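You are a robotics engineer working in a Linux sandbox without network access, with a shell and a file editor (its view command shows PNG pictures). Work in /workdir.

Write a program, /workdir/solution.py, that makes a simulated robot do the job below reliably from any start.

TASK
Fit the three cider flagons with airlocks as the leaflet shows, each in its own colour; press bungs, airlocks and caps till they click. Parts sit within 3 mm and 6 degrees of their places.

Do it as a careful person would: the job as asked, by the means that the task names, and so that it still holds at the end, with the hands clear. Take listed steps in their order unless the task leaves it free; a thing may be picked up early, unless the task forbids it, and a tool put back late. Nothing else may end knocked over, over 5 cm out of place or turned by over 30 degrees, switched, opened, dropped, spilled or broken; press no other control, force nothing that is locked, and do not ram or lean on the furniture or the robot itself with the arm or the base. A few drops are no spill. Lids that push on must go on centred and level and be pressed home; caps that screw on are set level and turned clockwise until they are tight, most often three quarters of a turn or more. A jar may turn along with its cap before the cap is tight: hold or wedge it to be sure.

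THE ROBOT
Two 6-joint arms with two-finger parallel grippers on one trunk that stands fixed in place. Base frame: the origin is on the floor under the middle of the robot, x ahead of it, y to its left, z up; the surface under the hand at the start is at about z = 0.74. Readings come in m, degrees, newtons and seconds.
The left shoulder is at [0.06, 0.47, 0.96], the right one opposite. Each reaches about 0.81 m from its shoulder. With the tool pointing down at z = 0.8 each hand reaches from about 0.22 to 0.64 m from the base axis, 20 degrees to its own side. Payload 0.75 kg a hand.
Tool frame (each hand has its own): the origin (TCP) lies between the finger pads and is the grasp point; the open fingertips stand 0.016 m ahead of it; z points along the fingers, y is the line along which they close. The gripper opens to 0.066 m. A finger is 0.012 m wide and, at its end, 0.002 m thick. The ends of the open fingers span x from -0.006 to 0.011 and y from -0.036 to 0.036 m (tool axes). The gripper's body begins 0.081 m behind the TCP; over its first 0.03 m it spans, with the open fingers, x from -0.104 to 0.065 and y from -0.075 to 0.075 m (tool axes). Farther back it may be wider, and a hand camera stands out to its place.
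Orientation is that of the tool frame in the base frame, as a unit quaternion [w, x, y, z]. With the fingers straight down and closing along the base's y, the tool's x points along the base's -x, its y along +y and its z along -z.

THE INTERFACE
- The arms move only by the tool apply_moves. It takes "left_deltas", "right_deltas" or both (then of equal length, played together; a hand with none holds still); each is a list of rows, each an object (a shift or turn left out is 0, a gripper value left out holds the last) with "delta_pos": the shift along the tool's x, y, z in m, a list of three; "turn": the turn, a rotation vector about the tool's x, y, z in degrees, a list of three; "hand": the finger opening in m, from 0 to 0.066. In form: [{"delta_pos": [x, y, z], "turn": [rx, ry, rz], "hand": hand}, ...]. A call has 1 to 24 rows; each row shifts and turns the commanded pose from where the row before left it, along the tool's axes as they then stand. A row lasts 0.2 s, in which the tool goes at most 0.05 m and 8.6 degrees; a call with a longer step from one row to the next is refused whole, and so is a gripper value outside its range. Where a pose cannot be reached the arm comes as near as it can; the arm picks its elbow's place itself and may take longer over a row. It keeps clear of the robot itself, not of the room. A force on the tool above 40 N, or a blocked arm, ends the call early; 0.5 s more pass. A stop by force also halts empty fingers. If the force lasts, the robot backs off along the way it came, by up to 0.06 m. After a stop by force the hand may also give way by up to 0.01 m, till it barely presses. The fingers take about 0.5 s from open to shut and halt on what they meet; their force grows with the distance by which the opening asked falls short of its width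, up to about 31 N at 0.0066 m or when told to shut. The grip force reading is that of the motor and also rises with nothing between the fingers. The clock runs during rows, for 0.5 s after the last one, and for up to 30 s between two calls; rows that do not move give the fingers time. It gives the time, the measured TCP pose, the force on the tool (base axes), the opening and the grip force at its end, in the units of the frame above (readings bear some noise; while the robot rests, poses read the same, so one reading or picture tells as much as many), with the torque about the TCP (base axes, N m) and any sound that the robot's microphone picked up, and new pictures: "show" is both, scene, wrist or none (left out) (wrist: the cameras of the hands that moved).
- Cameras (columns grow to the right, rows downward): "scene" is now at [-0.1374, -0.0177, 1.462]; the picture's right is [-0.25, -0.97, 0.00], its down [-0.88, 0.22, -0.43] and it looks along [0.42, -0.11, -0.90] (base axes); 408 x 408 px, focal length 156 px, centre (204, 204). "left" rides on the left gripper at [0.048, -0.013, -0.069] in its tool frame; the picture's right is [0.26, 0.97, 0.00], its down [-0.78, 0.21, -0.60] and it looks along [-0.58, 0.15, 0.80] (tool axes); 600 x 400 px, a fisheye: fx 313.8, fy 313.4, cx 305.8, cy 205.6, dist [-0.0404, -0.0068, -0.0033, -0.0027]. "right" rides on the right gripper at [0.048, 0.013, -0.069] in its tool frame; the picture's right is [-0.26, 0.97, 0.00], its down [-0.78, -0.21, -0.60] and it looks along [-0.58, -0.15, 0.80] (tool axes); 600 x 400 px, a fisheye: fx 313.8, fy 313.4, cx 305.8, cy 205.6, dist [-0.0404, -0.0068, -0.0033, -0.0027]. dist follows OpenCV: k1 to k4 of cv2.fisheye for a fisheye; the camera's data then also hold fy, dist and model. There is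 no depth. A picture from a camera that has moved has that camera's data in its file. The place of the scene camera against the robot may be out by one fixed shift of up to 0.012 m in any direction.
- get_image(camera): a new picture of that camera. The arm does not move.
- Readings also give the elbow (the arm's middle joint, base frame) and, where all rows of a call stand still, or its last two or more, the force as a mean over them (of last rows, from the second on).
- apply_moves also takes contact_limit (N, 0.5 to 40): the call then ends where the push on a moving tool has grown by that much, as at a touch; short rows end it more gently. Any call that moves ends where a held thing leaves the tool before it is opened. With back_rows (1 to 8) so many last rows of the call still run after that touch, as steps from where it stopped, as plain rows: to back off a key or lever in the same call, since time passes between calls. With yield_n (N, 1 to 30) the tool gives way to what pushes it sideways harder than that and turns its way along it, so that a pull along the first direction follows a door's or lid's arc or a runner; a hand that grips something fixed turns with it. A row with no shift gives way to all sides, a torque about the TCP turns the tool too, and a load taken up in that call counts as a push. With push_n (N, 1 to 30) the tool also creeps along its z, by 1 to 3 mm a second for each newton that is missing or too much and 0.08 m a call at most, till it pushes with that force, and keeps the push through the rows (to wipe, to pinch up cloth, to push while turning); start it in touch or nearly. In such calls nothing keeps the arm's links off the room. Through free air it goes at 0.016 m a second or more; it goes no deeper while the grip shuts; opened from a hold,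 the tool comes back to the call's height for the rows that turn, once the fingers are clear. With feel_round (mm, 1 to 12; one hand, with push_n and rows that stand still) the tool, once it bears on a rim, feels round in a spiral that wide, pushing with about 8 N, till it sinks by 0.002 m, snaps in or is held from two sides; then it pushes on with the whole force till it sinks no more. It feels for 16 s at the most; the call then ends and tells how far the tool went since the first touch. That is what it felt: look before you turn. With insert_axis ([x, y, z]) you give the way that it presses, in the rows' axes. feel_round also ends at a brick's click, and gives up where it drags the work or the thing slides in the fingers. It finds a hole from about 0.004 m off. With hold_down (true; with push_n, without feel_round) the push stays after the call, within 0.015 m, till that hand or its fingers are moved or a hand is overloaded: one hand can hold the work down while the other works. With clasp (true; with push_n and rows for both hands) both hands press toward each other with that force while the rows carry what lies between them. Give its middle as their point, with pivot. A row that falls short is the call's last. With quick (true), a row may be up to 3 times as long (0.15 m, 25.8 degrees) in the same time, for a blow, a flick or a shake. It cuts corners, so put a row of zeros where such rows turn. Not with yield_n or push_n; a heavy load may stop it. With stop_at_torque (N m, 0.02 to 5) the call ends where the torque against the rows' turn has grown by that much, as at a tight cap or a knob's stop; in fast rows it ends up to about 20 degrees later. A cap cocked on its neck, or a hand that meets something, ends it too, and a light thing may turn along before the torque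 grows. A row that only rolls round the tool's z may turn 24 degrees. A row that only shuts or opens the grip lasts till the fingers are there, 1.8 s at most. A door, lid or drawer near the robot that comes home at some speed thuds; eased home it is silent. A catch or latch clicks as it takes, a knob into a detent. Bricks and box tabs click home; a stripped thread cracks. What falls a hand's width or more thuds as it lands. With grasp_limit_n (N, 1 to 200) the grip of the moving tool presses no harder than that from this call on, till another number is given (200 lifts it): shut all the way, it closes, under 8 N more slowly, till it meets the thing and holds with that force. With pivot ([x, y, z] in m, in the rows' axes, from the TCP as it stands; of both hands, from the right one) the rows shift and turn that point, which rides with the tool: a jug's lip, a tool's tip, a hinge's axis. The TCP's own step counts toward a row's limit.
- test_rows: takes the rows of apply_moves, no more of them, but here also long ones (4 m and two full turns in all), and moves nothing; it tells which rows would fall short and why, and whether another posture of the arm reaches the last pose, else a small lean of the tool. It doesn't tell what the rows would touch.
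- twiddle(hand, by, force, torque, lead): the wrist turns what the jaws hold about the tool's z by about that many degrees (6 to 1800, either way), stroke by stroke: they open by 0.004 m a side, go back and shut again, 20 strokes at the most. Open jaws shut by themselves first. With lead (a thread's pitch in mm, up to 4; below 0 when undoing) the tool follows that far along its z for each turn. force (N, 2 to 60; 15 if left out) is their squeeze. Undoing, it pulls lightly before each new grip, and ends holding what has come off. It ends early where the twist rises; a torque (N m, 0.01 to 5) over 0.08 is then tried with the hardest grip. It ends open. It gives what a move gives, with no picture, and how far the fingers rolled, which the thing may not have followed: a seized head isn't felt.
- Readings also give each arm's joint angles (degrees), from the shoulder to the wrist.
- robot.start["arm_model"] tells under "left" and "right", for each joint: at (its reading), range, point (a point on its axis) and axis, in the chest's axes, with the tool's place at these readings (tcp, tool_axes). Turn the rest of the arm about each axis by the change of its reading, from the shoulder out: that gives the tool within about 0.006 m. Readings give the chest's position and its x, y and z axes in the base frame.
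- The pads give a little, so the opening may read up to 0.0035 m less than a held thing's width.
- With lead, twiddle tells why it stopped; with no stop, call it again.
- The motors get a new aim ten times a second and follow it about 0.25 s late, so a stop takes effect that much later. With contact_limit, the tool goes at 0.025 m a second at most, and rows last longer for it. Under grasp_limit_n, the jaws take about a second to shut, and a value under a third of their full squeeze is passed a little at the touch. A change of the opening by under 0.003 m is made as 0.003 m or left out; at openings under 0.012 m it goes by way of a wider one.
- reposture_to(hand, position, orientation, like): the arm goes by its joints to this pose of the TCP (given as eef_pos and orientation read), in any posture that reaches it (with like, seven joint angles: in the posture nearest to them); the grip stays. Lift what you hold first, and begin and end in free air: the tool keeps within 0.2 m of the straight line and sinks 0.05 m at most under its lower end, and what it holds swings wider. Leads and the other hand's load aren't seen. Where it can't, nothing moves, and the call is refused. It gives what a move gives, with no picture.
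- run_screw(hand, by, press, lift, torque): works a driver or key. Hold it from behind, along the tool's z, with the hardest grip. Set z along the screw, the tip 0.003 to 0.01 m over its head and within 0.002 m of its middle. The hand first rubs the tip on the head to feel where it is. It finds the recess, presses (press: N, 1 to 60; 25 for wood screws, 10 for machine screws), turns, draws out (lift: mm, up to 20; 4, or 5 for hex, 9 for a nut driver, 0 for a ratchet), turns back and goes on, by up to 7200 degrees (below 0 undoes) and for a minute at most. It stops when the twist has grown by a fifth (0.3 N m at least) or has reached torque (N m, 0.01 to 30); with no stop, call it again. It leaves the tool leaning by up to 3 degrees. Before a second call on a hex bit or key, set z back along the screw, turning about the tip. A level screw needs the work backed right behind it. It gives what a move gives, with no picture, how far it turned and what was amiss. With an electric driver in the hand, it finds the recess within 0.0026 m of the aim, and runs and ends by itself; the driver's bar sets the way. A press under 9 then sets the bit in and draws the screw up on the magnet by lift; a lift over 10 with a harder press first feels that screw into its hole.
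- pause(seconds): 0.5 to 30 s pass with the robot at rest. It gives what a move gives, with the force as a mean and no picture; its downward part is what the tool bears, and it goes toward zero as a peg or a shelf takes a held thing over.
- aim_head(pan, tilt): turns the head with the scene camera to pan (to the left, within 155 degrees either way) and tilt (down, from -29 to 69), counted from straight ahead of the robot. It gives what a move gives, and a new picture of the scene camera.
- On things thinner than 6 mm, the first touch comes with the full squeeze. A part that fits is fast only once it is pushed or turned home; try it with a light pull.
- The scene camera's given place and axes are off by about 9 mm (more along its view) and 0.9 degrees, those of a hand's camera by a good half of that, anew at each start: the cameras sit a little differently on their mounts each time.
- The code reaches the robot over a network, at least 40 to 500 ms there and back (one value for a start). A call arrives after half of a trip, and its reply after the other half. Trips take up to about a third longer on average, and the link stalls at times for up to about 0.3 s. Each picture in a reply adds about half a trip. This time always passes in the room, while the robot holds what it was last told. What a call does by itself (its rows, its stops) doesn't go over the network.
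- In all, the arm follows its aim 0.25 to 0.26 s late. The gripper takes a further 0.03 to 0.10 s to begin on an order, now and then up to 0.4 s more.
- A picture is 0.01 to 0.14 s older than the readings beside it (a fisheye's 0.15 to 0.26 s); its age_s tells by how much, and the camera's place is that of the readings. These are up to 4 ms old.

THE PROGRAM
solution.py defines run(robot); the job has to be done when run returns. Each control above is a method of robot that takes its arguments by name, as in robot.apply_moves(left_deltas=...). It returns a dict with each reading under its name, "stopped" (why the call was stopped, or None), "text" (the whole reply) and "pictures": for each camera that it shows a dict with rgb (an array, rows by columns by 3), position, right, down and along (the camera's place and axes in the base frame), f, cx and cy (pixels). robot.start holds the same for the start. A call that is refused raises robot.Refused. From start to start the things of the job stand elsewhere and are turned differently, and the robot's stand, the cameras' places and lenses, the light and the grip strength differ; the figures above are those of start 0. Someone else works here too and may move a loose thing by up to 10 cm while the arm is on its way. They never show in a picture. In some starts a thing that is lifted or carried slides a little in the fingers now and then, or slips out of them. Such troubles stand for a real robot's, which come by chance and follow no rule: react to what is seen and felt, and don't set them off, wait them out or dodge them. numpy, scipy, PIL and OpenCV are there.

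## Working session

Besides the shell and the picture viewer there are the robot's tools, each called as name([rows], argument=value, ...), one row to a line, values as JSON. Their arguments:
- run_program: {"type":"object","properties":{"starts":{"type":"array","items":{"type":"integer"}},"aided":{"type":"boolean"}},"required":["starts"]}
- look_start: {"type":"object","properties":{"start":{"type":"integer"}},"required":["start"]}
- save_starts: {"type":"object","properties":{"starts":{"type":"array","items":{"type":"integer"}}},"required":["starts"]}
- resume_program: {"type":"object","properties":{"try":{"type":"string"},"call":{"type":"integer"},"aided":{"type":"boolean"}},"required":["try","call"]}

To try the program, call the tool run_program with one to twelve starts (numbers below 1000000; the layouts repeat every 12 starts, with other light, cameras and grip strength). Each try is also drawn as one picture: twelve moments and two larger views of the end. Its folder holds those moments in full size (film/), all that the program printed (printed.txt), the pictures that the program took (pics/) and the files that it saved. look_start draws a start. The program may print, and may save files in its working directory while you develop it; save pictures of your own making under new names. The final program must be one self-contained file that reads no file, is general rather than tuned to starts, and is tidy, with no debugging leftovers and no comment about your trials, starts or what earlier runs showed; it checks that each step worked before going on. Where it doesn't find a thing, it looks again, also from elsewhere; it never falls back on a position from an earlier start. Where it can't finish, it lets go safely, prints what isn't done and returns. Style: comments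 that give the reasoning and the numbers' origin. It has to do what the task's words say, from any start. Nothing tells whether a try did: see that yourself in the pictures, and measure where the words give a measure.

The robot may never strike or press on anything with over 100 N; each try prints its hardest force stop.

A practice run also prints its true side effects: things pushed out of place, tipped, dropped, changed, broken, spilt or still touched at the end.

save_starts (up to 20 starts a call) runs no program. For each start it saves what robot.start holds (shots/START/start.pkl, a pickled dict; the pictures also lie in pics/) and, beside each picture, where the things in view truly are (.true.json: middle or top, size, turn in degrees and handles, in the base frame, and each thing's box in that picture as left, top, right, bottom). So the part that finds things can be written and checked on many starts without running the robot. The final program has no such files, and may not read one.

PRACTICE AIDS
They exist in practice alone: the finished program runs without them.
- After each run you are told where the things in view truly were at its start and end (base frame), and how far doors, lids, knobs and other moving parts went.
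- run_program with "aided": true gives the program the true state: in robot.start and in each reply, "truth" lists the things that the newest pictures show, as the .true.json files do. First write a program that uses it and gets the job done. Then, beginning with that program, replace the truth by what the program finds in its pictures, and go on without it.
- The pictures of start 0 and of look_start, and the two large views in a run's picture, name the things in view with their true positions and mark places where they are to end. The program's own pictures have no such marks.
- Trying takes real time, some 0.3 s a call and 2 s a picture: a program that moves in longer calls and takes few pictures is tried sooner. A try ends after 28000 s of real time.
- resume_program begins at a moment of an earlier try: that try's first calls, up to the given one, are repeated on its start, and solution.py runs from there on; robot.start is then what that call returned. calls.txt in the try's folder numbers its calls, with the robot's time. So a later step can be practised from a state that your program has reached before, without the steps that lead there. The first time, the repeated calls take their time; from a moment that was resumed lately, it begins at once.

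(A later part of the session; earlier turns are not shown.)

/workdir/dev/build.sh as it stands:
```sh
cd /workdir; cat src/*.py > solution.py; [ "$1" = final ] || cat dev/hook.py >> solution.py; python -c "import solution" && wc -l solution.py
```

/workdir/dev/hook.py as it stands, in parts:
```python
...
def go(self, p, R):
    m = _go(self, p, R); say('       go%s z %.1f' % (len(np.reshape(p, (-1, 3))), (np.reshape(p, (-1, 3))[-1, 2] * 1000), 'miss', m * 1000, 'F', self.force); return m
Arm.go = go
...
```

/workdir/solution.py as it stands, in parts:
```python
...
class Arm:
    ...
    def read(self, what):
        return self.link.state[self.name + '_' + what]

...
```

```bash
cd /workdir; cat src/50_plan.py
```

```text
# ---------------------------------------------------------------- planning
# Per kind, in the leaflet's order (mm): its middle above the mouth when home, how far above home it
# first meets what it goes onto, how far above home it is let go, and its grips. A grip is a place on
# the part's axis, how far the fingertips reach past it (short of the table and of what the part goes
# onto) and the width there. Only the first grip will do for fitting; the others are for fetching.
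Kind = namedtuple('Kind', 'seat meets release grips')
KINDS = {name: Kind(*(np.array(value) * MM for value in row)) for name, row in {
    'ring': (-22, 28, 4, [(2, 3.5, 56)]),
    'bung': (-1, 14, 4, [(6.5, 4, 36)]),
    'airlock': (29, 18, 2, [(16, 8, 34), (26, 6, 34), (-25, 5, 8.6)]),
    'bell': (52, 34, 8, [(14, 5, 22)]),
    'cap': (68, 8, 1, [(2, 6, 41)])}.items()}
STEPS = list(KINDS)
# What has to click is pressed from above, as it slides in the fingers first: the height of its top
# over its middle, and the fingers' opening, which for a bung straddles the hole.
PRESS = {'bung': (13 * MM, 20 * MM), 'airlock': (31 * MM, 0.0), 'cap': (11.5 * MM, 14 * MM)}
TIP, PAD = 18 * MM, 2.5 * MM            # where the fingertips bear along z, and the pads' middle along x
TIGHT, ROOMY = 1 * MM, 25 * MM          # clearance for a slow, watched move and for a fast one
ROLLS, BETAS = np.arange(-180, 180, 7.5), np.arange(-180, 180, 5.0)
END, BOARD = 0.169, 0.012               # the carrier's end boards: their place along the row, their thickness

# A hold is the TCP and the tool's axes in the part's own frame, with the width between the pads.
Hold = namedtuple('Hold', 'tcp R span')
# A stance is where a hand is to stand, and the way from there into free air.
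Stance = namedtuple('Stance', 'arm tcp R hold way cost')
Leg = namedtuple('Leg', 'take site give cost')
# What stands on the table is made of blocks: a rectangle of half sides a and b, grown by a radius,
# up to a top. With a slope, a shrinks with the height.
Block = namedtuple('Block', 'xy yaw a b radius top slope', defaults=(0.0,))


def holds_for(grips):
    """Holds across the part's axis, with the fingers at every angle to that axis."""
    return [Hold(station * UP - R @ [PAD, 0, TIP - overlap], R, span)
            for station, overlap, span in grips for R in attitude(0, BETAS)]


def opening(span):
    return min(1.15 * span + 7 * MM, 0.066)


def box_skin(*ranges):
    axes = [np.linspace(low, high, int((high - low) / 20 + 1.7)) for low, high in ranges]
    return [[*p, 3] for p in itertools.product(*axes) if any(c in r for c, r in zip(p, ranges))]


# The hand as balls (x, y, z, radius), measured in pictures taken by the other hand: the fingers'
# rail, the fisheye camera, the bracket on the other side, and the wrist.
BODY = np.array(box_skin((-50, 30), (-78, 78), (-110, -73)) + box_skin((35, 65), (-30, 30), (-97, -70))
                + box_skin((-120, -50), (-45, 45), (-140, -81)) + [[0, 0, z, 53] for z in (-135, -165, -200)]) * MM


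def hand_balls(width, kind=None, hold=None):
    """The hand, with its fingers and the part between them as balls of no radius."""
    points = []
    for z in np.array([18, 14, 9, 3, -5, -15, -25, -35, -45, -55, -65]) * MM:
        x0, x1, y0, y1 = (np.interp(-z, -FINGER[:, 0], FINGER[:, i]) for i in range(1, 5))
        points += [[x, side * (width / 2 + y), z] for side in (-1, 1)
                   for x, y in ((x0, y0), (x1, y0), (x0, y1), (x1, y1), ((x0 + x1) / 2, y1))]
    if kind:
        rim = corners_of(kind)[ConvexHull(corners_of(kind)).vertices]
        skin = np.concatenate([r * heading(np.arange(0, 360, 30)) + z * UP for r, z in rim])
        points += list((skin - hold.tcp) @ hold.R)
    return np.r_[np.c_[points, np.zeros(len(points))], BODY]


def beside(block, x, y, z=TABLE):
    """The level distance from a block's side, below zero within it."""
    u, v = np.abs(spin(2, -block.yaw)[:2, :2] @ [x - block.xy[0], y - block.xy[1]])
    u, v = u - block.a + block.slope * (z - TABLE), v - block.b
    return np.hypot(u.clip(0), v.clip(0)) + np.maximum(u, v).clip(None, 0) - block.radius


def room(arm, q, balls, blocks):
    """Clearance, up to 2 * ROOMY, of the hand and forearm at each row of joint angles. The table's
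    height is known best, and fingers have to come close to it: their first millimetres count fourfold."""
    least = np.full(len(q), -np.inf)
    able = np.flatnonzero(((q >= LOW) & (q <= HIGH)).all(1))
    if len(able):
        elbow, wrist, tcp, R = arm.frame(q[able])
        forearm = wrist[:, None] + np.linspace(0.1, 1, 7)[:, None] * (elbow - wrist)[:, None]
        points = np.concatenate([tcp[:, None] + balls[:, :3] @ np.swapaxes(R, 1, 2), forearm], 1)
        radius = np.r_[balls[:, 3], [0.04] * 7]
        gap = np.minimum(points[..., 2] - TABLE - radius, 2 * ROOMY)
        gap = np.where(radius > 0, gap, np.maximum(gap, np.minimum(4 * gap, 0.015)))
        # The bracket can swing into the forearm, which is 0.035 m in radius.
        bracket, line = points[:, np.flatnonzero(balls[:, 0] < -0.11)] - wrist[:, None], unit(elbow - wrist)[:, None]
        folded = norm(bracket - (bracket * line).sum(2).clip(0)[..., None] * line).min(1) < 0.045
        live = np.flatnonzero(~folded & (gap.min(1) > -0.01))
        x, y, z = np.moveaxis(points[live], 2, 0).reshape(3, -1)
        near, radius = gap[live].ravel(), np.tile(radius, len(live))
        for block in blocks:
            size = np.hypot(block.a, block.b) + block.radius + 4 * ROOMY
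            i = np.flatnonzero(z - radius < block.top + 2 * ROOMY)
            i = i[(np.abs(x[i] - block.xy[0]) < size) & (np.abs(y[i] - block.xy[1]) < size)]
            if len(i):
                aside, above = beside(block, x[i], y[i], z[i]), z[i] - block.top
                away = np.hypot(aside.clip(0), above.clip(0)) + np.maximum(aside, above).clip(None, 0)
                near[i] = np.minimum(near[i], away - radius[i])
        least[able[live]] = near.reshape(-1, points.shape[1]).min(1)
    return least


def strain(q):
    """The cost of a posture: a stretched elbow, a straight wrist and near stops leave no way to correct."""
    stops = np.minimum(HIGH - q, q - LOW)
    cost = 2 * ramp(q[..., 2], 45, 22) ** 2 + 3 * ramp(q[..., 4], 45, 15) ** 2 + (q[..., 5] / 300) ** 2
    cost = cost + 2 * (ramp(stops / [1, 0.5, 1, 1.5, 1, 1.5], 15, 0) ** 2).sum(-1)
    return np.where((q[..., 4] > 15) & (stops > [2, 1.5, 2, 6, 2, 6]).all(-1), cost, np.inf)


def squeeze(gap):
    return np.where(gap >= TIGHT, 11 * ramp(gap, 16 * MM, TIGHT) ** 2, np.inf)


class Site:
    """A pose of a part, with the cost of every way to have it in a hand there: by arm, hold and roll
    about the part's axis. rise is how far the hand has to come straight down; bias is a cost per hold."""

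    def __init__(self, arms, kind, holds, pos, axis, blocks, rise=0.0, bias=0.0):
        self.arms, self.kind, self.holds, self.pos, self.axis = arms, kind, holds, pos, axis
        self.blocks, self.rise, self.ways = blocks, rise, {}
        turned, (tcp, R, spans) = frame_of(axis) @ spin(2, ROLLS), (np.array(column) for column in zip(*holds))
        self.R, self.tcp = turned @ R[:, None], pos + np.einsum('rij,hj->hri', turned, tcp)
        down, slant = -self.R[..., 2, 2], np.abs(self.R[..., 2, 1])
        self.cost = np.repeat([np.where((down > -0.3) & (slant < 0.8), 5 * slant ** 2, np.inf) + np.c_[bias]], len(arms), 0)
        for (arm, cost), span in itertools.product(zip(arms, self.cost), np.unique(spans)):
            i = np.nonzero(np.isfinite(cost) & (spans == span)[:, None])
            q = arm.solve(self.tcp[i], self.R[i])
            effort = np.maximum(strain(q), strain(arm.solve(self.tcp[i] + rise * UP, self.R[i])))
            able = np.isfinite(effort)
            effort[able] += squeeze(room(arm, q[able], hand_balls(opening(span)), blocks))
            cost[i] += effort

    def stance(self, a, h):
        """The best stance for this arm and hold, or None if its way out made it dearer than it seemed."""
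        r = self.cost[a, h].argmin()
        arm, tcp, R, hold = self.arms[a], self.tcp[h, r], self.R[h, r], self.holds[h]
        if (a, h, r) not in self.ways:
            self.ways[a, h, r], extra = way_out(arm, tcp, R, hand_balls(opening(hold.span), self.kind, hold), self.blocks, self.rise)
            self.cost[a, h, r] += extra
            if extra > 0.3:
                return None
        return Stance(arm, tcp, R, hold, self.ways[a, h, r], self.cost[a, h, r])

    def best(self):
        while np.isfinite(self.cost).any():
            stance = self.stance(*np.unravel_index(self.cost.argmin(), self.cost.shape)[:2])
            if stance:
                return stance
        return None


def way_out(arm, tcp, R, balls, blocks, rise):
    """Shifts of the TCP, a centimetre apart, that lead into free air with the hand's axes kept: first
    straight up by rise, or else between the fingers' planes, then wherever there is most room.
    Also gives what it costs that the way is tighter than its start."""
    way = [z * UP for z in np.linspace(0, rise, int(np.ceil(rise / 0.01)) + 1)]
    ways = unit(np.array(list(itertools.product((-1, -0.4, 0, 0.4, 1), (-1, -0.4, 0, 0.4, 1), (0.6,)))))
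    between = -spin(1, np.arange(-90, 91, 15.0))[..., 2] @ R.T
    liked = unit(0.3 * UP - R[:, 2])
    first = least = max(room(arm, arm.solve(tcp + max(rise, 4 * MM) * UP, R)[None], balls, blocks)[0], 0)
    while len(way) < 32:
        moves = ways if rise or len(way) > 2 else between[between[:, 2] > 0.4]
        q = arm.solve(tcp + way[-1] + 0.01 * moves, R)
        gap = np.where(q[:, 4] > 12, room(arm, q, balls, blocks), -np.inf)
        if not (gap >= min(TIGHT, first - MM)).any():
            break
        best = np.argmax(np.minimum(gap, ROOMY) + 0.008 * moves @ liked + 0.003 * moves[:, 2])
        way.append(way[-1] + 0.01 * moves[best])
        least = min(least, gap[best])
        if gap[best] >= ROOMY and norm(way[-1]) > max(rise + 0.025, 0.055):
            return np.array(way), float(squeeze(max(least, TIGHT)) - squeeze(max(first, TIGHT)))
    return None, np.inf


def first_leg(sites, direct=True):
    """The first leg of the cheapest chain of moves from sites[0] to sites[1], by way of at most two
    of the other sites. Each move costs 2 on top of its two stances."""
    table = np.array([s.cost.min(2).ravel() for s in sites])
    while True:
        moves = np.array([2 + (row + table).min(1) for row in table])
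        moves[1] = np.inf
        moves[0, 1] = moves[0, 1] if direct else np.inf
        np.fill_diagonal(moves, 0)
        moves[:, 0] = np.inf
        totals = moves[0][:, None] + moves + moves[:, 1]
        if not np.isfinite(totals.min()):
            return None
        chain = list(dict.fromkeys([0, *np.unravel_index(totals.argmin(), totals.shape), 1]))
        stances = [sites[i].stance(*np.unravel_index((table[u] + table[v]).argmin(), sites[0].cost.shape[:2]))
                   for u, v in zip(chain, chain[1:]) for i in (u, v)]
        if all(stances):
            return Leg(stances[0], sites[chain[1]], stances[1], totals.min())
        table[chain] = [sites[i].cost.min(2).ravel() for i in chain]


def route(arm, start, goal, balls, blocks):
    """A joint path in free air: straight if that is clear, else by postures above its two ends."""
    ends = room(arm, np.array([start, goal]), balls, blocks)

    def above(q):
        tcp, R = arm.pose(q)
        inward = unit((arm.shoulder - tcp) * [1, 1, 0])
        lifted = [arm.solve(tcp + up * UP + back * inward, R) for up in (0.05, 0.11, 0.2) for back in (0, 0.06, 0.14)]
        return [q] + [v for v in lifted if np.isfinite(strain(v))] + [np.r_[q[0], -15, 70, q[3], min(q[4], 80), q[5]]]

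    def clear(a, b):
        if (id(a), id(b)) not in known:
            q = np.linspace(a, b, int(np.abs(b - a).max() / 1.5) + 2)
            tcp = arm.pose(q)[0]
            # Near an end that is itself tight, the room has only to grow from there.
            need = np.minimum.reduce([np.full(len(q), ROOMY)] + [
                gap - 2 * MM + 0.2 * norm(tcp - arm.pose(end)[0]) for gap, end in zip(ends.clip(-0.01), (start, goal))])
            known[id(a), id(b)] = (room(arm, q, balls, blocks) >= need).all()
        return known[id(a), id(b)]

    known, middle = {}, np.r_[(start[0] + goal[0]) / 2, -15, 70, 0, 60, (start[5] + goal[5]) / 2]
    paths = [[start, u, *via, v, goal] for u, v, via in itertools.product(above(start), above(goal), ([], [middle]))]
    paths.sort(key=lambda p: (np.abs(np.diff(p, axis=0)) * [2, 2, 2, 1, 1, 1]).max(1).sum())
    for path in paths:
        if all(a is b or clear(a, b) for a, b in zip(path, path[1:])):
            return [b for a, b in zip(path, path[1:]) if a is not b]
    return None


class Part:
    """pos is None while it isn't known where the part is; flagon is the one that it has gone onto."""

    def __init__(self, kind, colour):
        self.kind, self.colour, self.name = kind, colour, colour + ' ' + kind
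        self.pos, self.last, self.axis, self.flagon, self.clicked, self.home = None, None, UP, None, False, False

    def put(self, pos, axis):
        """On the table, a part is at one of its rests."""
        if pos[2] < TABLE + 0.05:
            tilt = min(RESTS[self.kind], key=lambda t: abs(t - angle(axis, UP)))
            axis = spin(2, bearing(axis) * (tilt % 180 != 0)) @ spin(1, tilt) @ UP
            pos = np.r_[pos[:2], TABLE + underside(self.kind, axis)]
        self.pos, self.axis = pos, axis

    def lose(self):
        self.last, self.pos, self.flagon = self.pos, None, None

    def body(self):
        return pieces_of(self.kind, self.colour), self.pos, frame_of(self.axis)

    def block(self):
        radius, half = corners_of(self.kind).max(0)
        top = self.pos[2] + underside(self.kind, -self.axis)
        if abs(self.axis[2]) > 0.95:
            return Block(self.pos, 0, 0, 0, radius, top)
        return Block(self.pos, bearing(self.axis), half - radius / 3, radius * 2 / 3, radius / 3, top)


class World:
    """What is where. The flagons are numbered along the row's y, from the robot's right."""

    def __init__(self, arms):
        self.arms, self.row, self.axes, self.colours, self.bare, self.kept = arms, None, np.eye(3), None, None, []
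        self.fixtures = [Block(arm.shoulder, 0, 0, 0, 0.09, 0.98) for arm in arms]
        self.parts = [Part(kind, 'white' if kind == 'bell' else colour) for kind in STEPS for colour in COLOURS]

    def mouth(self, k):
        return self.row + (k - 1) * PITCH * self.axes[:, 1]

    def seat(self, k, kind):
        return self.mouth(k) + KINDS[kind].seat * UP

    def loose(self, but=None):
        return [p for p in self.parts if p.pos is not None and p.flagon is None and p is not but]

    def set_row(self, mouth, yaw, k=1):
        self.axes = spin(2, yaw)
        self.row = np.r_[mouth[:2], MOUTH] - (k - 1) * PITCH * self.axes[:, 1]

    def body(self, k=1, but=None):
        """The three flagons, with what has gone onto them, as one rigid body about mouth k. Rings and
        bells have millimetres of play and would pull a fit aside, so they only hide things."""
        pieces = [Piece(SOLIDS['flagon'], 'brown', np.array([0, (i - k) * PITCH, 0])) for i in range(3)]
        for p in self.parts:
            if p.flagon is not None and p is not but:
                paint = p.colour if p.kind in PRESS else None
                pieces += pieces_of(p.kind, paint, np.array([0, (p.flagon - k) * PITCH, KINDS[p.kind].seat]))
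        return pieces, self.mouth(k), self.axes

    def carrier(self):
        return Block(self.row, bearing(self.axes[:, 0]), 0.058, END + BOARD / 2, 0, TABLE + 0.038)

    def blocks(self, but=None, target=None, upto=None, ends=(-1, 1)):
        """All that is in the way. upto counts that step as done on all flagons. The tower that is the
        target is taken lower, since the fingers are meant to come close to its top."""
        blocks = self.fixtures + [p.block() for p in self.loose(but)] + [self.carrier()]
        blocks += [blocks[-1]._replace(xy=self.row + end * END * self.axes[:, 1], b=BOARD / 2, top=TABLE + 0.06) for end in ends]
        for k in range(3):
            kinds = {p.kind for p in self.parts if p.flagon == k and p is not but}
            kinds |= set(STEPS[:STEPS.index(upto) + (k != target)] if upto else [])
            tower = [(0.018, 0.0)] + [corners_of(kind).max(0) + [0, KINDS[kind].seat] for kind in kinds]
            tower = [(r, top - 0.03 * (k == target)) for r, top in tower] + [(0.045, -0.055), (0.04, -0.044), (0.03, -0.035)]
            blocks += [Block(self.mouth(k), 0, 0, 0, r, MOUTH + top) for r, top in tower]
        return blocks

    def pick_site(self, part, upto=None):
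        """Taking a part up, from the table or from a flagon on which it has come to sit wrongly."""
        holds = holds_for(KINDS[part.kind].grips)
        under = next((k for k in range(3) if norm((part.pos - self.mouth(k))[:2]) < 0.03), None)
        return Site(self.arms, part.kind, holds, part.pos, part.axis, self.blocks(part, under, upto),
                    0.0 if under is None else KINDS[part.kind].meets + 0.01, 1.0 * (np.arange(len(holds)) >= len(BETAS)))

    def press_site(self, part):
        """Standing on a part's top with the fingertips, on their lower edge where the hand leans."""
        top, width = PRESS[part.kind]
        leans = np.array([-40, -30, -20, -10, 10, 15, 20, 25, 30, 40, 50])
        holds = [Hold(top * UP - attitude(0, lean) @ [FINGER[0, 1 + (lean > 0)], 0, TIP], attitude(0, lean), width) for lean in leans]
        return Site(self.arms, None, holds, self.seat(part.flagon, part.kind), UP, self.blocks(target=part.flagon),
                    0.01, ((leans - 12) / 22) ** 2)

    def seat_site(self, part, k, holds, arms, upto=None):
        """Going onto a flagon. The camera sees both the part and its goal best with the fingers about
        10 degrees from the axis, or with them across the axis and the camera on top."""
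        size = KINDS[part.kind]
        beta = [np.degrees(np.arctan2(-h.R[2, 0], -h.R[2, 2])) for h in holds]
        bias = np.interp(beta, (-110, -90, -65, -45, -25, -5, 10, 25, 45, 60, 90), (3, 0.6, 0.6, 1.5, 3, 0.5, 0, 0.3, 2, 6, 12))
        bias[[(h.tcp + h.R[:, 2] * TIP)[2] < size.grips[0, 0] - 0.018 for h in holds]] = np.inf
        return Site(arms, part.kind, holds, self.seat(k, part.kind) + size.release * UP, UP, self.blocks(part, k, upto),
                    size.meets - size.release + 12 * MM, bias)

    def rest_sites(self, part, holds, arms, near, upto=None):
        """Free places on the table to put the part down on: some that both arms reach, some near one."""
        xy = np.stack(np.mgrid[0.24:0.62:0.01, -0.7:0.7:0.01], -1).reshape(-1, 2)
        blocks = self.blocks(part, upto=upto)
        gap = np.minimum.reduce([beside(b, *xy.T) - 0.15 * (b.top - TABLE) for b in blocks + self.kept]) - norm(corners_of(part.kind)).max()
        reach = np.array([norm(xy - arm.shoulder[:2]) for arm in self.arms])
        merit = np.where((gap > 0.008) & self.bare(xy) & (reach.min(0) > 0.27),
                         gap.clip(None, 0.04) - 0.1 * norm(xy - near[:2]), -np.inf)
        upset = part.kind != 'airlock' and part.axis[2] < -0.5
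        axes = list(heading(np.arange(0, 360, 30))) if part.kind == 'airlock' or upset else []
        axes += [UP] * (part.kind != 'airlock')
        sites = []
        for far in [reach.max(0), *reach] * (1 if len(axes) > 1 else 3):
            i = np.argmax(merit - 0.4 * (far - 0.5).clip(0))
            if np.isfinite(merit[i]):
                sites += [Site(arms, part.kind, holds, np.r_[xy[i], TABLE + underside(part.kind, axis)], axis, blocks) for axis in axes]
            merit[norm(xy - xy[i]) < 0.05] = -np.inf
        return sites

    def plan(self, part, k, early=False):
        """The next leg of a part's way onto flagon k. early asks for a leg to a place on the table
        from which it can be fitted when its turn has come."""
        sites, upto = [self.pick_site(part)], part.kind if early else None
        sites.append(self.seat_site(part, k, sites[0].holds, self.arms, upto))
        leg = None if early else first_leg(sites)
        if (leg is None or leg.cost > 7) and sites[0].best():
            leg = first_leg(sites + self.rest_sites(part, sites[0].holds, self.arms, self.mouth(k), upto), not early)
        return leg

    def vantages(self, point):
        """Arms and postures that have this point 0.24 m away, in the part of the picture above the fingers."""
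        for arm in sorted(self.arms, key=lambda a: norm(a.shoulder - point)):
            for twist in (0, 70, -70):
                R = attitude(bearing(point - arm.shoulder) + twist, [0, 10, -15, 20, 30, 40])
                q = arm.solve(point - R @ (arm.lens + 0.24 * heading(105)[[0, 2, 1]]), R)
                good = (strain(q) < 4) & (room(arm, q, hand_balls(0.066), self.blocks()) > ROOMY)
                if good.any():
                    yield arm, q[good.argmax()]

    def trouble(self, part, upto=None):
        """The cost of the easiest way to take a part up."""
        stance = self.pick_site(part, upto).best()
        return stance.cost if stance else 40.0

    def swung(self, end, pull):
        """The world with one end of the carrier swung toward the robot, about its other end."""
        world, pivot = copy.copy(self), self.row - end * END * self.axes[:, 1]
        turn = spin(2, np.degrees(end * pull / (2 * END)))
        world.row, world.axes = pivot + turn @ (self.row - pivot), turn @ self.axes
        return world

    def handle(self, end, pull):
        """The stance for pinching that end's board which holds good all through the swing."""
        holds = holds_for([(x, 5 * MM, BOARD + 6 * MM) for x in (-0.042, -0.025, 0.025, 0.042)])
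        before, after = (Site(self.arms, None, holds, w.mouth(1) * [1, 1, 0] + end * END * w.axes[:, 1] + (TABLE + 0.052) * UP,
                              w.axes[:, 0], w.blocks(ends=[-end])) for w in (self, self.swung(end, pull)))
        before.cost = np.maximum(before.cost, after.cost) + np.where(np.abs(before.R[..., 2, 1]) > 0.3, np.inf, 0)
        return before.best()

    def swept(self, worlds):
        """The loose parts that the carrier would touch in any of these worlds."""
        return [p for p in self.loose() if min(beside(w.carrier(), *(p.pos + s * p.axis * corners_of(p.kind)[:, 1].max())[:2, None])[0]
                                               for w in worlds for s in (-1, 1)) < corners_of(p.kind)[:, 0].max() + 6 * MM
                and (p.pos - self.row) @ self.axes[:, 0] < 0]

    def swings_for(self, stuck):
        """Swings of the carrier's ends that give the hand room at parts behind it, and the parts that
        have to be cleared away first. A swing costs 4 with its undoing, a part to clear 3."""
        best = (sum(map(self.trouble, stuck)), [], [])
        for pulls in sorted(itertools.product((0, 0.045, 0.07, 0.095), repeat=2), key=sum)[1:]:
            swings, worlds = [(end, pull) for end, pull in zip((-1, 1), pulls) if pull], [self]
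            for swing in swings:
                worlds.append(worlds[-1].swung(*swing))
            clear = self.swept(worlds[1:])
            for world in worlds[1:]:
                world.parts = [p for p in self.parts if p not in clear]
            cost = 4 * len(swings) + 3 * len(clear) + 15 * sum(pulls)
            if cost < best[0]:
                cost += sum(worlds[-1].trouble(p) for p in stuck)
                if cost < best[0] and all(w.swung(end, -pull).handle(end, pull) for w, (end, pull) in zip(worlds[1:], swings)):
                    best = (cost, swings, clear)
        return best[1:]
```

```bash
cd /workdir; cat src/30_view.py
```

```text
# ---------------------------------------------------------------- pictures
class View:
    """A picture of a hand camera, placed by the arm's present calibration."""

    def __init__(self, arm, picture):
        self.arm, self.q, self.width = arm, arm.q, arm.read('width')
        self.f, self.centre = np.array([picture['f'], picture['fy']]), np.array([picture['cx'], picture['cy']])
        self.dist = picture['dist']
        self.rgb = cv2.GaussianBlur(picture['rgb'].astype(np.float32) / 255, (0, 0), 0.6)
        hue, self.tint, self.light = cv2.split(cv2.cvtColor(cv2.GaussianBlur(self.rgb, (0, 0), 0.6), cv2.COLOR_RGB2HSV))
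        lit = ramp(self.light * self.tint, 0.025, 0.05)
        # Per paint: its hue, the half widths of full and of no trust, and the least saturation.
        bands = {'red': (-2, 11, 17, 0.25), 'green': (125, 25, 40, 0.17), 'purple': (277, 22, 35, 0.17),
                 'brown': (27, 12, 20, 0.22)}
        self.paint = {name: ramp(np.abs(wrap(hue - mid)), none, full) * ramp(self.tint, pale, pale + 0.15) * lit
                      for name, (mid, full, none, pale) in bands.items()}
        self.place()

    def place(self, q=None):
        self.tcp, self.tool = self.arm.pose(self.q if q is None else q)
        self.eye, self.axes = self.tcp + self.tool @ self.arm.lens, self.tool @ self.arm.lens_axes

    def bend(self, theta):
        return theta * np.polyval(list(self.dist[::-1]) + [1], theta * theta)

    def project(self, points):
        X = (points - self.eye) @ self.axes
        r = norm(X[..., :2]) + 1e-12
        return self.centre + self.f * X[..., :2] * (self.bend(np.minimum(np.arctan2(r, X[..., 2]), 1.35)) / r)[..., None]

    def rays(self, uv):
        x = (uv - self.centre) / self.f
        theta = r = norm(x) + 1e-12
        for _ in range(6):
            theta = np.minimum(theta * r / self.bend(theta), 1.35)
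        return np.concatenate([x * (np.sin(theta) / r)[..., None], np.cos(theta)[..., None]], -1) @ self.axes.T

    def on_level(self, uv, z):
        ray = self.rays(uv)
        return self.eye + ray * ((z - self.eye[2]) / np.minimum(ray[..., 2], -0.05))[..., None]

    @staticmethod
    def sample(image, uv):
        """The image at a two-dimensional array of pixel positions."""
        return cv2.remap(image, uv.astype(np.float32), None, cv2.INTER_LINEAR, borderMode=cv2.BORDER_REPLICATE)

    def inside(self, uv, border=4):
        """The fisheye's image circle ends at about 0.96 focal lengths."""
        size = np.array(self.light.shape[::-1])
        return ((uv > border) & (uv < size - 1 - border)).all(-1) & (norm((uv - self.centre) / self.f) < 0.96)

    def behind_fingers(self, points, pad=1.0 * MM):
        hidden = np.zeros(points.shape[:-1], bool)
        for side, planes in itertools.product((-1, 1), FINGER_PLANES):
            a, b = ((p * [1, side, 1] - [0, self.width / 2, 0]) @ planes[:, :3].T + planes[:, 3] - pad
                    for p in (self.arm.lens, (points - self.tcp) @ self.tool))
            cut = a / np.where(a == b, 1e-12, a - b)
            enter = np.where(a > 0, np.where(b > 0, 2, cut), 0).max(-1)
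            hidden |= enter < np.where((a <= 0) & (b > 0), cut, 1).min(-1)
        return hidden

    def shows(self, points, border=4):
        return self.inside(self.project(points), border) & ~self.behind_fingers(points)

    def depths(self, pieces, pos, R, rays):
        """For each piece of a rigid body, how far the rays go till they meet it."""
        back = np.linalg.inv(R).T
        return np.array([p.solid.cast((self.eye - pos) @ back - p.at, rays @ back)[0] for p in pieces])

    def outline(self, pieces, pos, R, others=()):
        """The visible outline of a rigid body: points, their pixels, the outward pixel directions,
        the piece of each, and whether its paint ends there. others are bodies that may hide it."""
        found = []
        for i, piece in enumerate(pieces):
            eye = np.linalg.solve(R, self.eye - pos) - piece.at
            if piece.paint:
                P, T, N, bound = piece.solid.outline(eye, 2.5 * norm(eye) / self.f[0])
                found.append(np.c_[(P + piece.at) @ R.T + pos, T @ R.T, N @ R.T, bound, np.full(len(P), i)])
        found = np.concatenate(found)
        found = found[self.shows(found[:, :3])]
        P, T, N, bound, owner = found[:, :3], found[:, 3:6], found[:, 6:9], found[:, 9] > 0, found[:, 10].astype(int)
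        beside = P + 0.15 * MM * N - self.eye
        paints = np.array([str(p.paint) for p in pieces] + [str(p.paint) for body in others for p in body[0]])
        depth = np.concatenate([self.depths(*body, unit(beside)) for body in [(pieces, pos, R), *others]])
        before, clear = depth < norm(beside) - 0.3 * MM, (paints == 'clear')[:, None]
        alike = np.isfinite(depth) & (paints[:, None] == paints[owner])
        bound &= ~(before & clear).any(0) & ~alike.any(0)
        uv = self.project(P)
        across = unit(self.project(P + 1e-4 * T) - uv)[:, ::-1] * [1, -1]
        across *= np.where(((self.project(P + 1e-4 * N) - uv) * across).sum(1) < 0, -1, 1)[:, None]
        seen = ~(before & ~clear).any(0)
        return P[seen], uv[seen], across[seen], owner[seen], bound[seen]

    def edges(self, uv, across, reach, paints):
        """The distance in pixels from each point to the likeliest edge within reach, NaN for none.
        Where a paint is named, the edge has to be one at which that paint ends."""
        steps = np.arange(-reach - 3, reach + 3.01, 0.5)
        lines = uv[:, None] + steps[:, None] * across[:, None]
        rgb = self.sample(self.rgb, lines)
        slope, steps = norm(rgb[:, 7:-5] - rgb[:, 5:-7]), steps[6:-6]
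        score = np.sqrt(slope) * np.exp(-(steps / reach) ** 2)
        for name in set(paints) & set(COLOURS):
            share = self.sample(self.paint[name], lines[paints == name])
            score[paints == name] *= ramp(share[:, 2:-10] - share[:, 10:-2], 0.3, 0.8)
        peak = (slope[:, 1:-1] >= slope[:, :-2]) & (slope[:, 1:-1] >= slope[:, 2:]) & (slope[:, 1:-1] > 0.018)
        score = score[:, 1:-1] * peak
        i, j = np.arange(len(uv)), score.argmax(1) + 1
        left, top, right = slope[i, j - 1], slope[i, j], slope[i, j + 1]
        return np.where(score.max(1) > 0, steps[j] + 0.25 * (left - right) / np.minimum(left - 2 * top + right, -1e-6), np.nan)


Fit = namedtuple('Fit', 'pos R spread quality count')


def finest(fits):
    return max(fits, key=lambda f: f.quality)


def doubt(shift, turn, axes=np.eye(3)):
    """Covariance of a pose from its spreads along (mm) and about (degrees) the given axes."""
    both = np.kron(np.eye(2), axes)
    return both @ np.diag(np.r_[np.ones(3) * shift * MM, np.ones(3) * np.radians(turn)] ** 2) @ both.T


def fit(view, pieces, pos, R, prior, reaches=(10, 6, 4, 2, 2), others=(), nudge=np.zeros(6)):
    """Move a rigid body till its outline lies on the picture's edges. quality is the share of the
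    outline that found an edge within a pixel; a clear piece's faint lines don't count toward it."""
    start, trust = (pos, R), np.linalg.inv(prior)
    pos, R = pos + nudge[:3], turn_by(nudge[3:]) @ R
    for reach in reaches:
        P, uv, across, owner, bound = view.outline(pieces, pos, R, others)
        if len(P) < 12:
            return Fit(*start, prior, 0.0, 0)
        paints = np.array([str(p.paint) for p in pieces])[owner]
        off = view.edges(uv, across, reach, np.where(bound, paints, ''))
        G = np.stack([((view.project(P + 1e-4 * e) - uv) * across).sum(1) / 1e-4 for e in np.eye(3)], 1)
        J = np.c_[G, np.cross(P - pos, G)]
        weight, off = np.isfinite(off) * np.where(bound & (paints != 'clear'), 2.0, 1.0), np.nan_to_num(off)
        home, step = np.r_[start[0] - pos, turn_of(start[1] @ np.linalg.inv(R))], np.zeros(6)
        for scale in (reach, reach / 2, max(reach / 4, 0.5)):
            w = weight / (1 + ((off - J @ step) / scale) ** 2) ** 2
            spread = np.linalg.inv(J.T @ (J * w[:, None]) + trust)
            step = spread @ (J.T @ (w * off) + trust @ home)
        pos, R = pos + step[:3], turn_by(step[3:]) @ R
    good, counts = (weight > 0) & (np.abs(off - J @ step) < 1), paints != 'clear'
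    return Fit(pos, R, spread, good[counts].sum() / max(counts.sum(), 12), int(good.sum()))


def measure(view, body, prior, others=()):
    """The best of several fits, since rims a few millimetres apart look alike. They start where the
    outline meets most contrast, on a grid along the three ways in which the prior moves it farthest."""
    P, uv, across = view.outline(*body, others)[:3]
    if len(P) < 12:
        return Fit(*body[1:], prior, 0.0, 0)
    P, uv, across = (a[::len(P) // 150 + 1] for a in (P, uv, across))
    root = np.linalg.cholesky(prior)
    flow = np.stack([view.project(P + (n[:3] + np.cross(n[3:], P - body[1])) / 100) - uv for n in root.T], -1) * 100
    _, pixels, ways = np.linalg.svd((flow * across[..., None]).sum(1) / np.sqrt(len(P)), full_matrices=False)
    grid = np.array(list(itertools.product(*(np.arange(-n, n + 1) * 2.6 / max(n, 1) for n in np.minimum(2 * pixels[:3], 16).astype(int)))))
    grid = grid[norm(grid) < 3]
    at = uv + np.einsum('nij,gj->gni', flow, grid @ ways[:3])
    contrast = norm(view.sample(view.rgb, at + 1.5 * across) - view.sample(view.rgb, at - 1.5 * across))
    score, starts = ramp(contrast, 0.01, 0.1).mean(1) - 0.004 * norm(grid) ** 2, [np.zeros(3)]
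    for _ in range(3):
        starts.append(grid[score.argmax()])
        score[norm((grid - starts[-1]) * pixels[:3]) < 3] = -1
    return finest([fit(view, *body, prior, (6, 4, 3, 2, 2), others, root @ (start @ ways[:3])) for start in starts])


# Straight edges of a finger that its camera sees (mm; y outward from the pad), with the stretch of
# each that is free of corners. The first two face the gap and show only from within it.
FINGER_EDGES = [((-2.5, 0, 16), (-19.1, 4.5, -30), 0.08, 1.0, 24), ((7.3, 0, 16), (-2.5, 0, 16), 0.25, 0.8, 5),
                ((13.5, 15.4, -15), (7.3, 1.9, 16), 0.0, 0.88, 20)]


def locate_camera(arm, views):
    """Where the camera truly sits on the hand, from the dark fingers at more than one opening."""
    given, given_axes = arm.lens, arm.lens_axes

    def pixels(view, x, points):
        arm.lens, arm.lens_axes = given + x[:3], turn_by(x[3:]) @ given_axes
        view.place()
        return view.project(points @ view.tool.T + view.tcp)

    def lines(x, margin):
        for view, side in itertools.product(views, (-1, 1)):
            unseen = side * (given[1] + x[1]) > view.width / 2 - margin
            for a, b, low, high, count in FINGER_EDGES[2 * unseen:]:
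                points = (a + np.linspace(low, high, count)[:, None] * np.subtract(b, a)) * MM
                points = (points + [0, view.width / 2, 0]) * [1, side, 1]
                uv = pixels(view, x, points)
                yield view, points, uv, -side * unit(np.gradient(uv, axis=0))[:, ::-1] * [1, -1]

    # First try every shift out to four times the stated error, for the one with the most contrast.
    shifts = np.array(list(itertools.product(np.arange(-18, 19, 2) * MM, repeat=3)))
    x, contrast = np.zeros(6), 0
    for view, points, _, across in lines(x, 10 * MM):
        uv = pixels(view, x, points - shifts[:, None])
        contrast += (view.sample(view.light, uv + 6 * across) - view.sample(view.light, uv - 6 * across)).sum(1)
    x[:3] = shifts[contrast.argmax()]
    trust = np.linalg.inv(doubt(5, 0.35))
    for reach in (10, 8, 6, 4, 3, 2):
        J, misses = [], []
        for view, points, uv, across in lines(x, 4 * MM):
            off = view.edges(uv, across, reach, np.full(len(uv), ''))
            beside = uv + across * (np.nan_to_num(off) + np.array([[2], [-2]]))[..., None]
            outer, inner = view.sample(view.light, beside)
            ok = np.isfinite(off) & view.inside(uv) & (outer > inner + 0.06)
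            J.append(np.stack([((pixels(view, x + 1e-5 * e, points) - uv) * across).sum(1)[ok] for e in np.eye(6)], 1) / 1e-5)
            misses.append(off[ok])
        J, misses = np.concatenate(J), np.concatenate(misses)
        w = 0.3 / (1 + (3 * misses / reach) ** 2)
        x = x + np.linalg.solve(J.T @ (J * w[:, None]) + trust, J.T @ (w * misses) - trust @ x)
    for view in views:
        pixels(view, x, np.zeros(3))
    return np.mean(np.abs(misses) < 1)
```

```bash
cd /workdir; python - <<'E'
s=open('dev/hook.py').read()
s=s.replace("(len(np.reshape(p, (-1, 3))), (np.reshape(p, (-1, 3))[-1, 2] * 1000), 'miss'","(len(np.reshape(p, (-1, 3))), np.reshape(p, (-1, 3))[-1, 2] * 1000), 'miss'")
open('dev/hook.py','w').write(s)
E
sh dev/build.sh; python -m pyflakes solution.py 2>/dev/null | head
```

```text
1874 solution.py
```

run_program(starts=[0,2], aided=true)

```text
start 0: the program ran to its end; ended at 1054 s after 680 calls; force stops 0; side effects: none; picture: runs/022_start0/film.png
truly, at the start (base frame, m): red neck ring middle [0.33, -0.066, 0.746], turned 128.0 degrees; float bell middle [0.3, -0.524, 0.761], turned 119.0 degrees; green neck ring middle [0.528, 0.039, 0.746], turned -149.0 degrees; float bell middle [0.256, -0.506, 0.761], turned -14.0 degrees; purple neck ring middle [0.263, -0.424, 0.746], turned -10.0 degrees; float bell middle [0.516, -0.701, 0.761], turned 3.0 degrees; red bung middle [0.499, -0.054, 0.753], turned -123.0 degrees; red airlock middle [0.528, -0.306, 0.757], turned -53.0 degrees; red dust cap middle [0.292, -0.618, 0.751], turned -7.0 degrees; green bung middle [0.569, -0.221, 0.753], turned 10.0 degrees; green airlock middle [0.514, -0.599, 0.757], turned -160.0 degrees; green dust cap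 middle [0.592, -0.408, 0.751], turned -29.0 degrees; purple bung middle [0.34, 0.169, 0.753], turned 45.0 degrees; purple airlock middle [0.46, -0.725, 0.757], turned -94.0 degrees; purple dust cap middle [0.298, -0.172, 0.751], turned -130.0 degrees; flagon carrier middle [0.4, -0.3, 0.81], turned -90.0 degrees
truly, at the end (base frame, m): red neck ring middle [0.4, -0.19, 0.858], turned 46.0 degrees; float bell middle [0.398, -0.301, 0.932], turned 29.0 degrees; green neck ring middle [0.399, -0.301, 0.858], turned -112.0 degrees; float bell middle [0.398, -0.41, 0.932], turned -111.0 degrees; purple neck ring middle [0.399, -0.41, 0.858], turned -100.0 degrees; red dust cap middle [0.4, -0.19, 0.949], turned -60.0 degrees; green bung middle [0.4, -0.3, 0.879], turned 11.0 degrees; green airlock middle [0.4, -0.3, 0.909], turned 178.0 degrees; green dust cap middle [0.4, -0.3, 0.948], turned -50.0 degrees; purple bung middle [0.4, -0.41, 0.879], turned 45.0 degrees; purple airlock middle [0.4, -0.41, 0.909], turned 170.0 degrees; purple dust cap middle [0.4, -0.41, 0.948], turned -59.0 degrees; airlock stand middle [0.395, -0.62, 0.753], turned -90.0 degrees

start 2: the program ran to its end; ended at 1111 s after 687 calls; force stops 0; side effects: none; picture: runs/022_start2/film.png
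truly, at the start (base frame, m): red neck ring middle [0.534, 0.217, 0.746], turned 115.0 degrees; float bell middle [0.587, -0.083, 0.761], turned -38.0 degrees; green neck ring middle [0.37, 0.222, 0.746], turned -85.0 degrees; float bell middle [0.538, -0.166, 0.761], turned 156.0 degrees; purple neck ring middle [0.373, 0.331, 0.746], turned -167.0 degrees; float bell middle [0.557, -0.541, 0.761], turned 138.0 degrees; red bung middle [0.641, 0.114, 0.753], turned -44.0 degrees; red airlock middle [0.316, -0.61, 0.757], turned -54.0 degrees; red dust cap middle [0.57, -0.464, 0.751], turned -29.0 degrees; green bung middle [0.504, 0.299, 0.753], turned -75.0 degrees; green airlock middle [0.664, -0.374, 0.757], turned 125.0 degrees; green dust cap middle [0.58, -0.334, 0.751], turned -67.0 degrees; purple bung middle [0.392, 0.136, 0.753], turned 136.0 degrees; purple airlock middle [0.342, -0.491, 0.757], turned -64.0 degrees; purple dust cap middle [0.319, -0.206, 0.751], turned -135.0 degrees; flagon carrier middle [0.45, -0.1, 0.81], turned -90.0 degrees
truly, at the end (base frame, m): red neck ring middle [0.45, 0.011, 0.858], turned 92.0 degrees; float bell middle [0.449, -0.211, 0.932], turned -52.0 degrees; green neck ring middle [0.449, -0.099, 0.858], turned -26.0 degrees; float bell middle [0.451, -0.101, 0.932], turned 96.0 degrees; purple neck ring middle [0.449, -0.211, 0.858], turned 117.0 degrees; red bung middle [0.45, 0.01, 0.879], turned -81.0 degrees; red airlock middle [0.45, 0.01, 0.909], turned 129.0 degrees; red dust cap middle [0.45, 0.01, 0.949], turned 75.0 degrees; green bung middle [0.45, -0.1, 0.879], turned -51.0 degrees; green airlock middle [0.45, -0.1, 0.909], turned -171.0 degrees; green dust cap middle [0.45, -0.1, 0.948],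 turned -36.0 degrees; purple bung middle [0.45, -0.21, 0.879], turned 31.0 degrees; purple airlock middle [0.45, -0.21, 0.909], turned -179.0 degrees; purple dust cap middle [0.45, -0.21, 0.948], turned -60.0 degrees; airlock stand middle [0.445, -0.42, 0.753], turned -90.0 degrees
```

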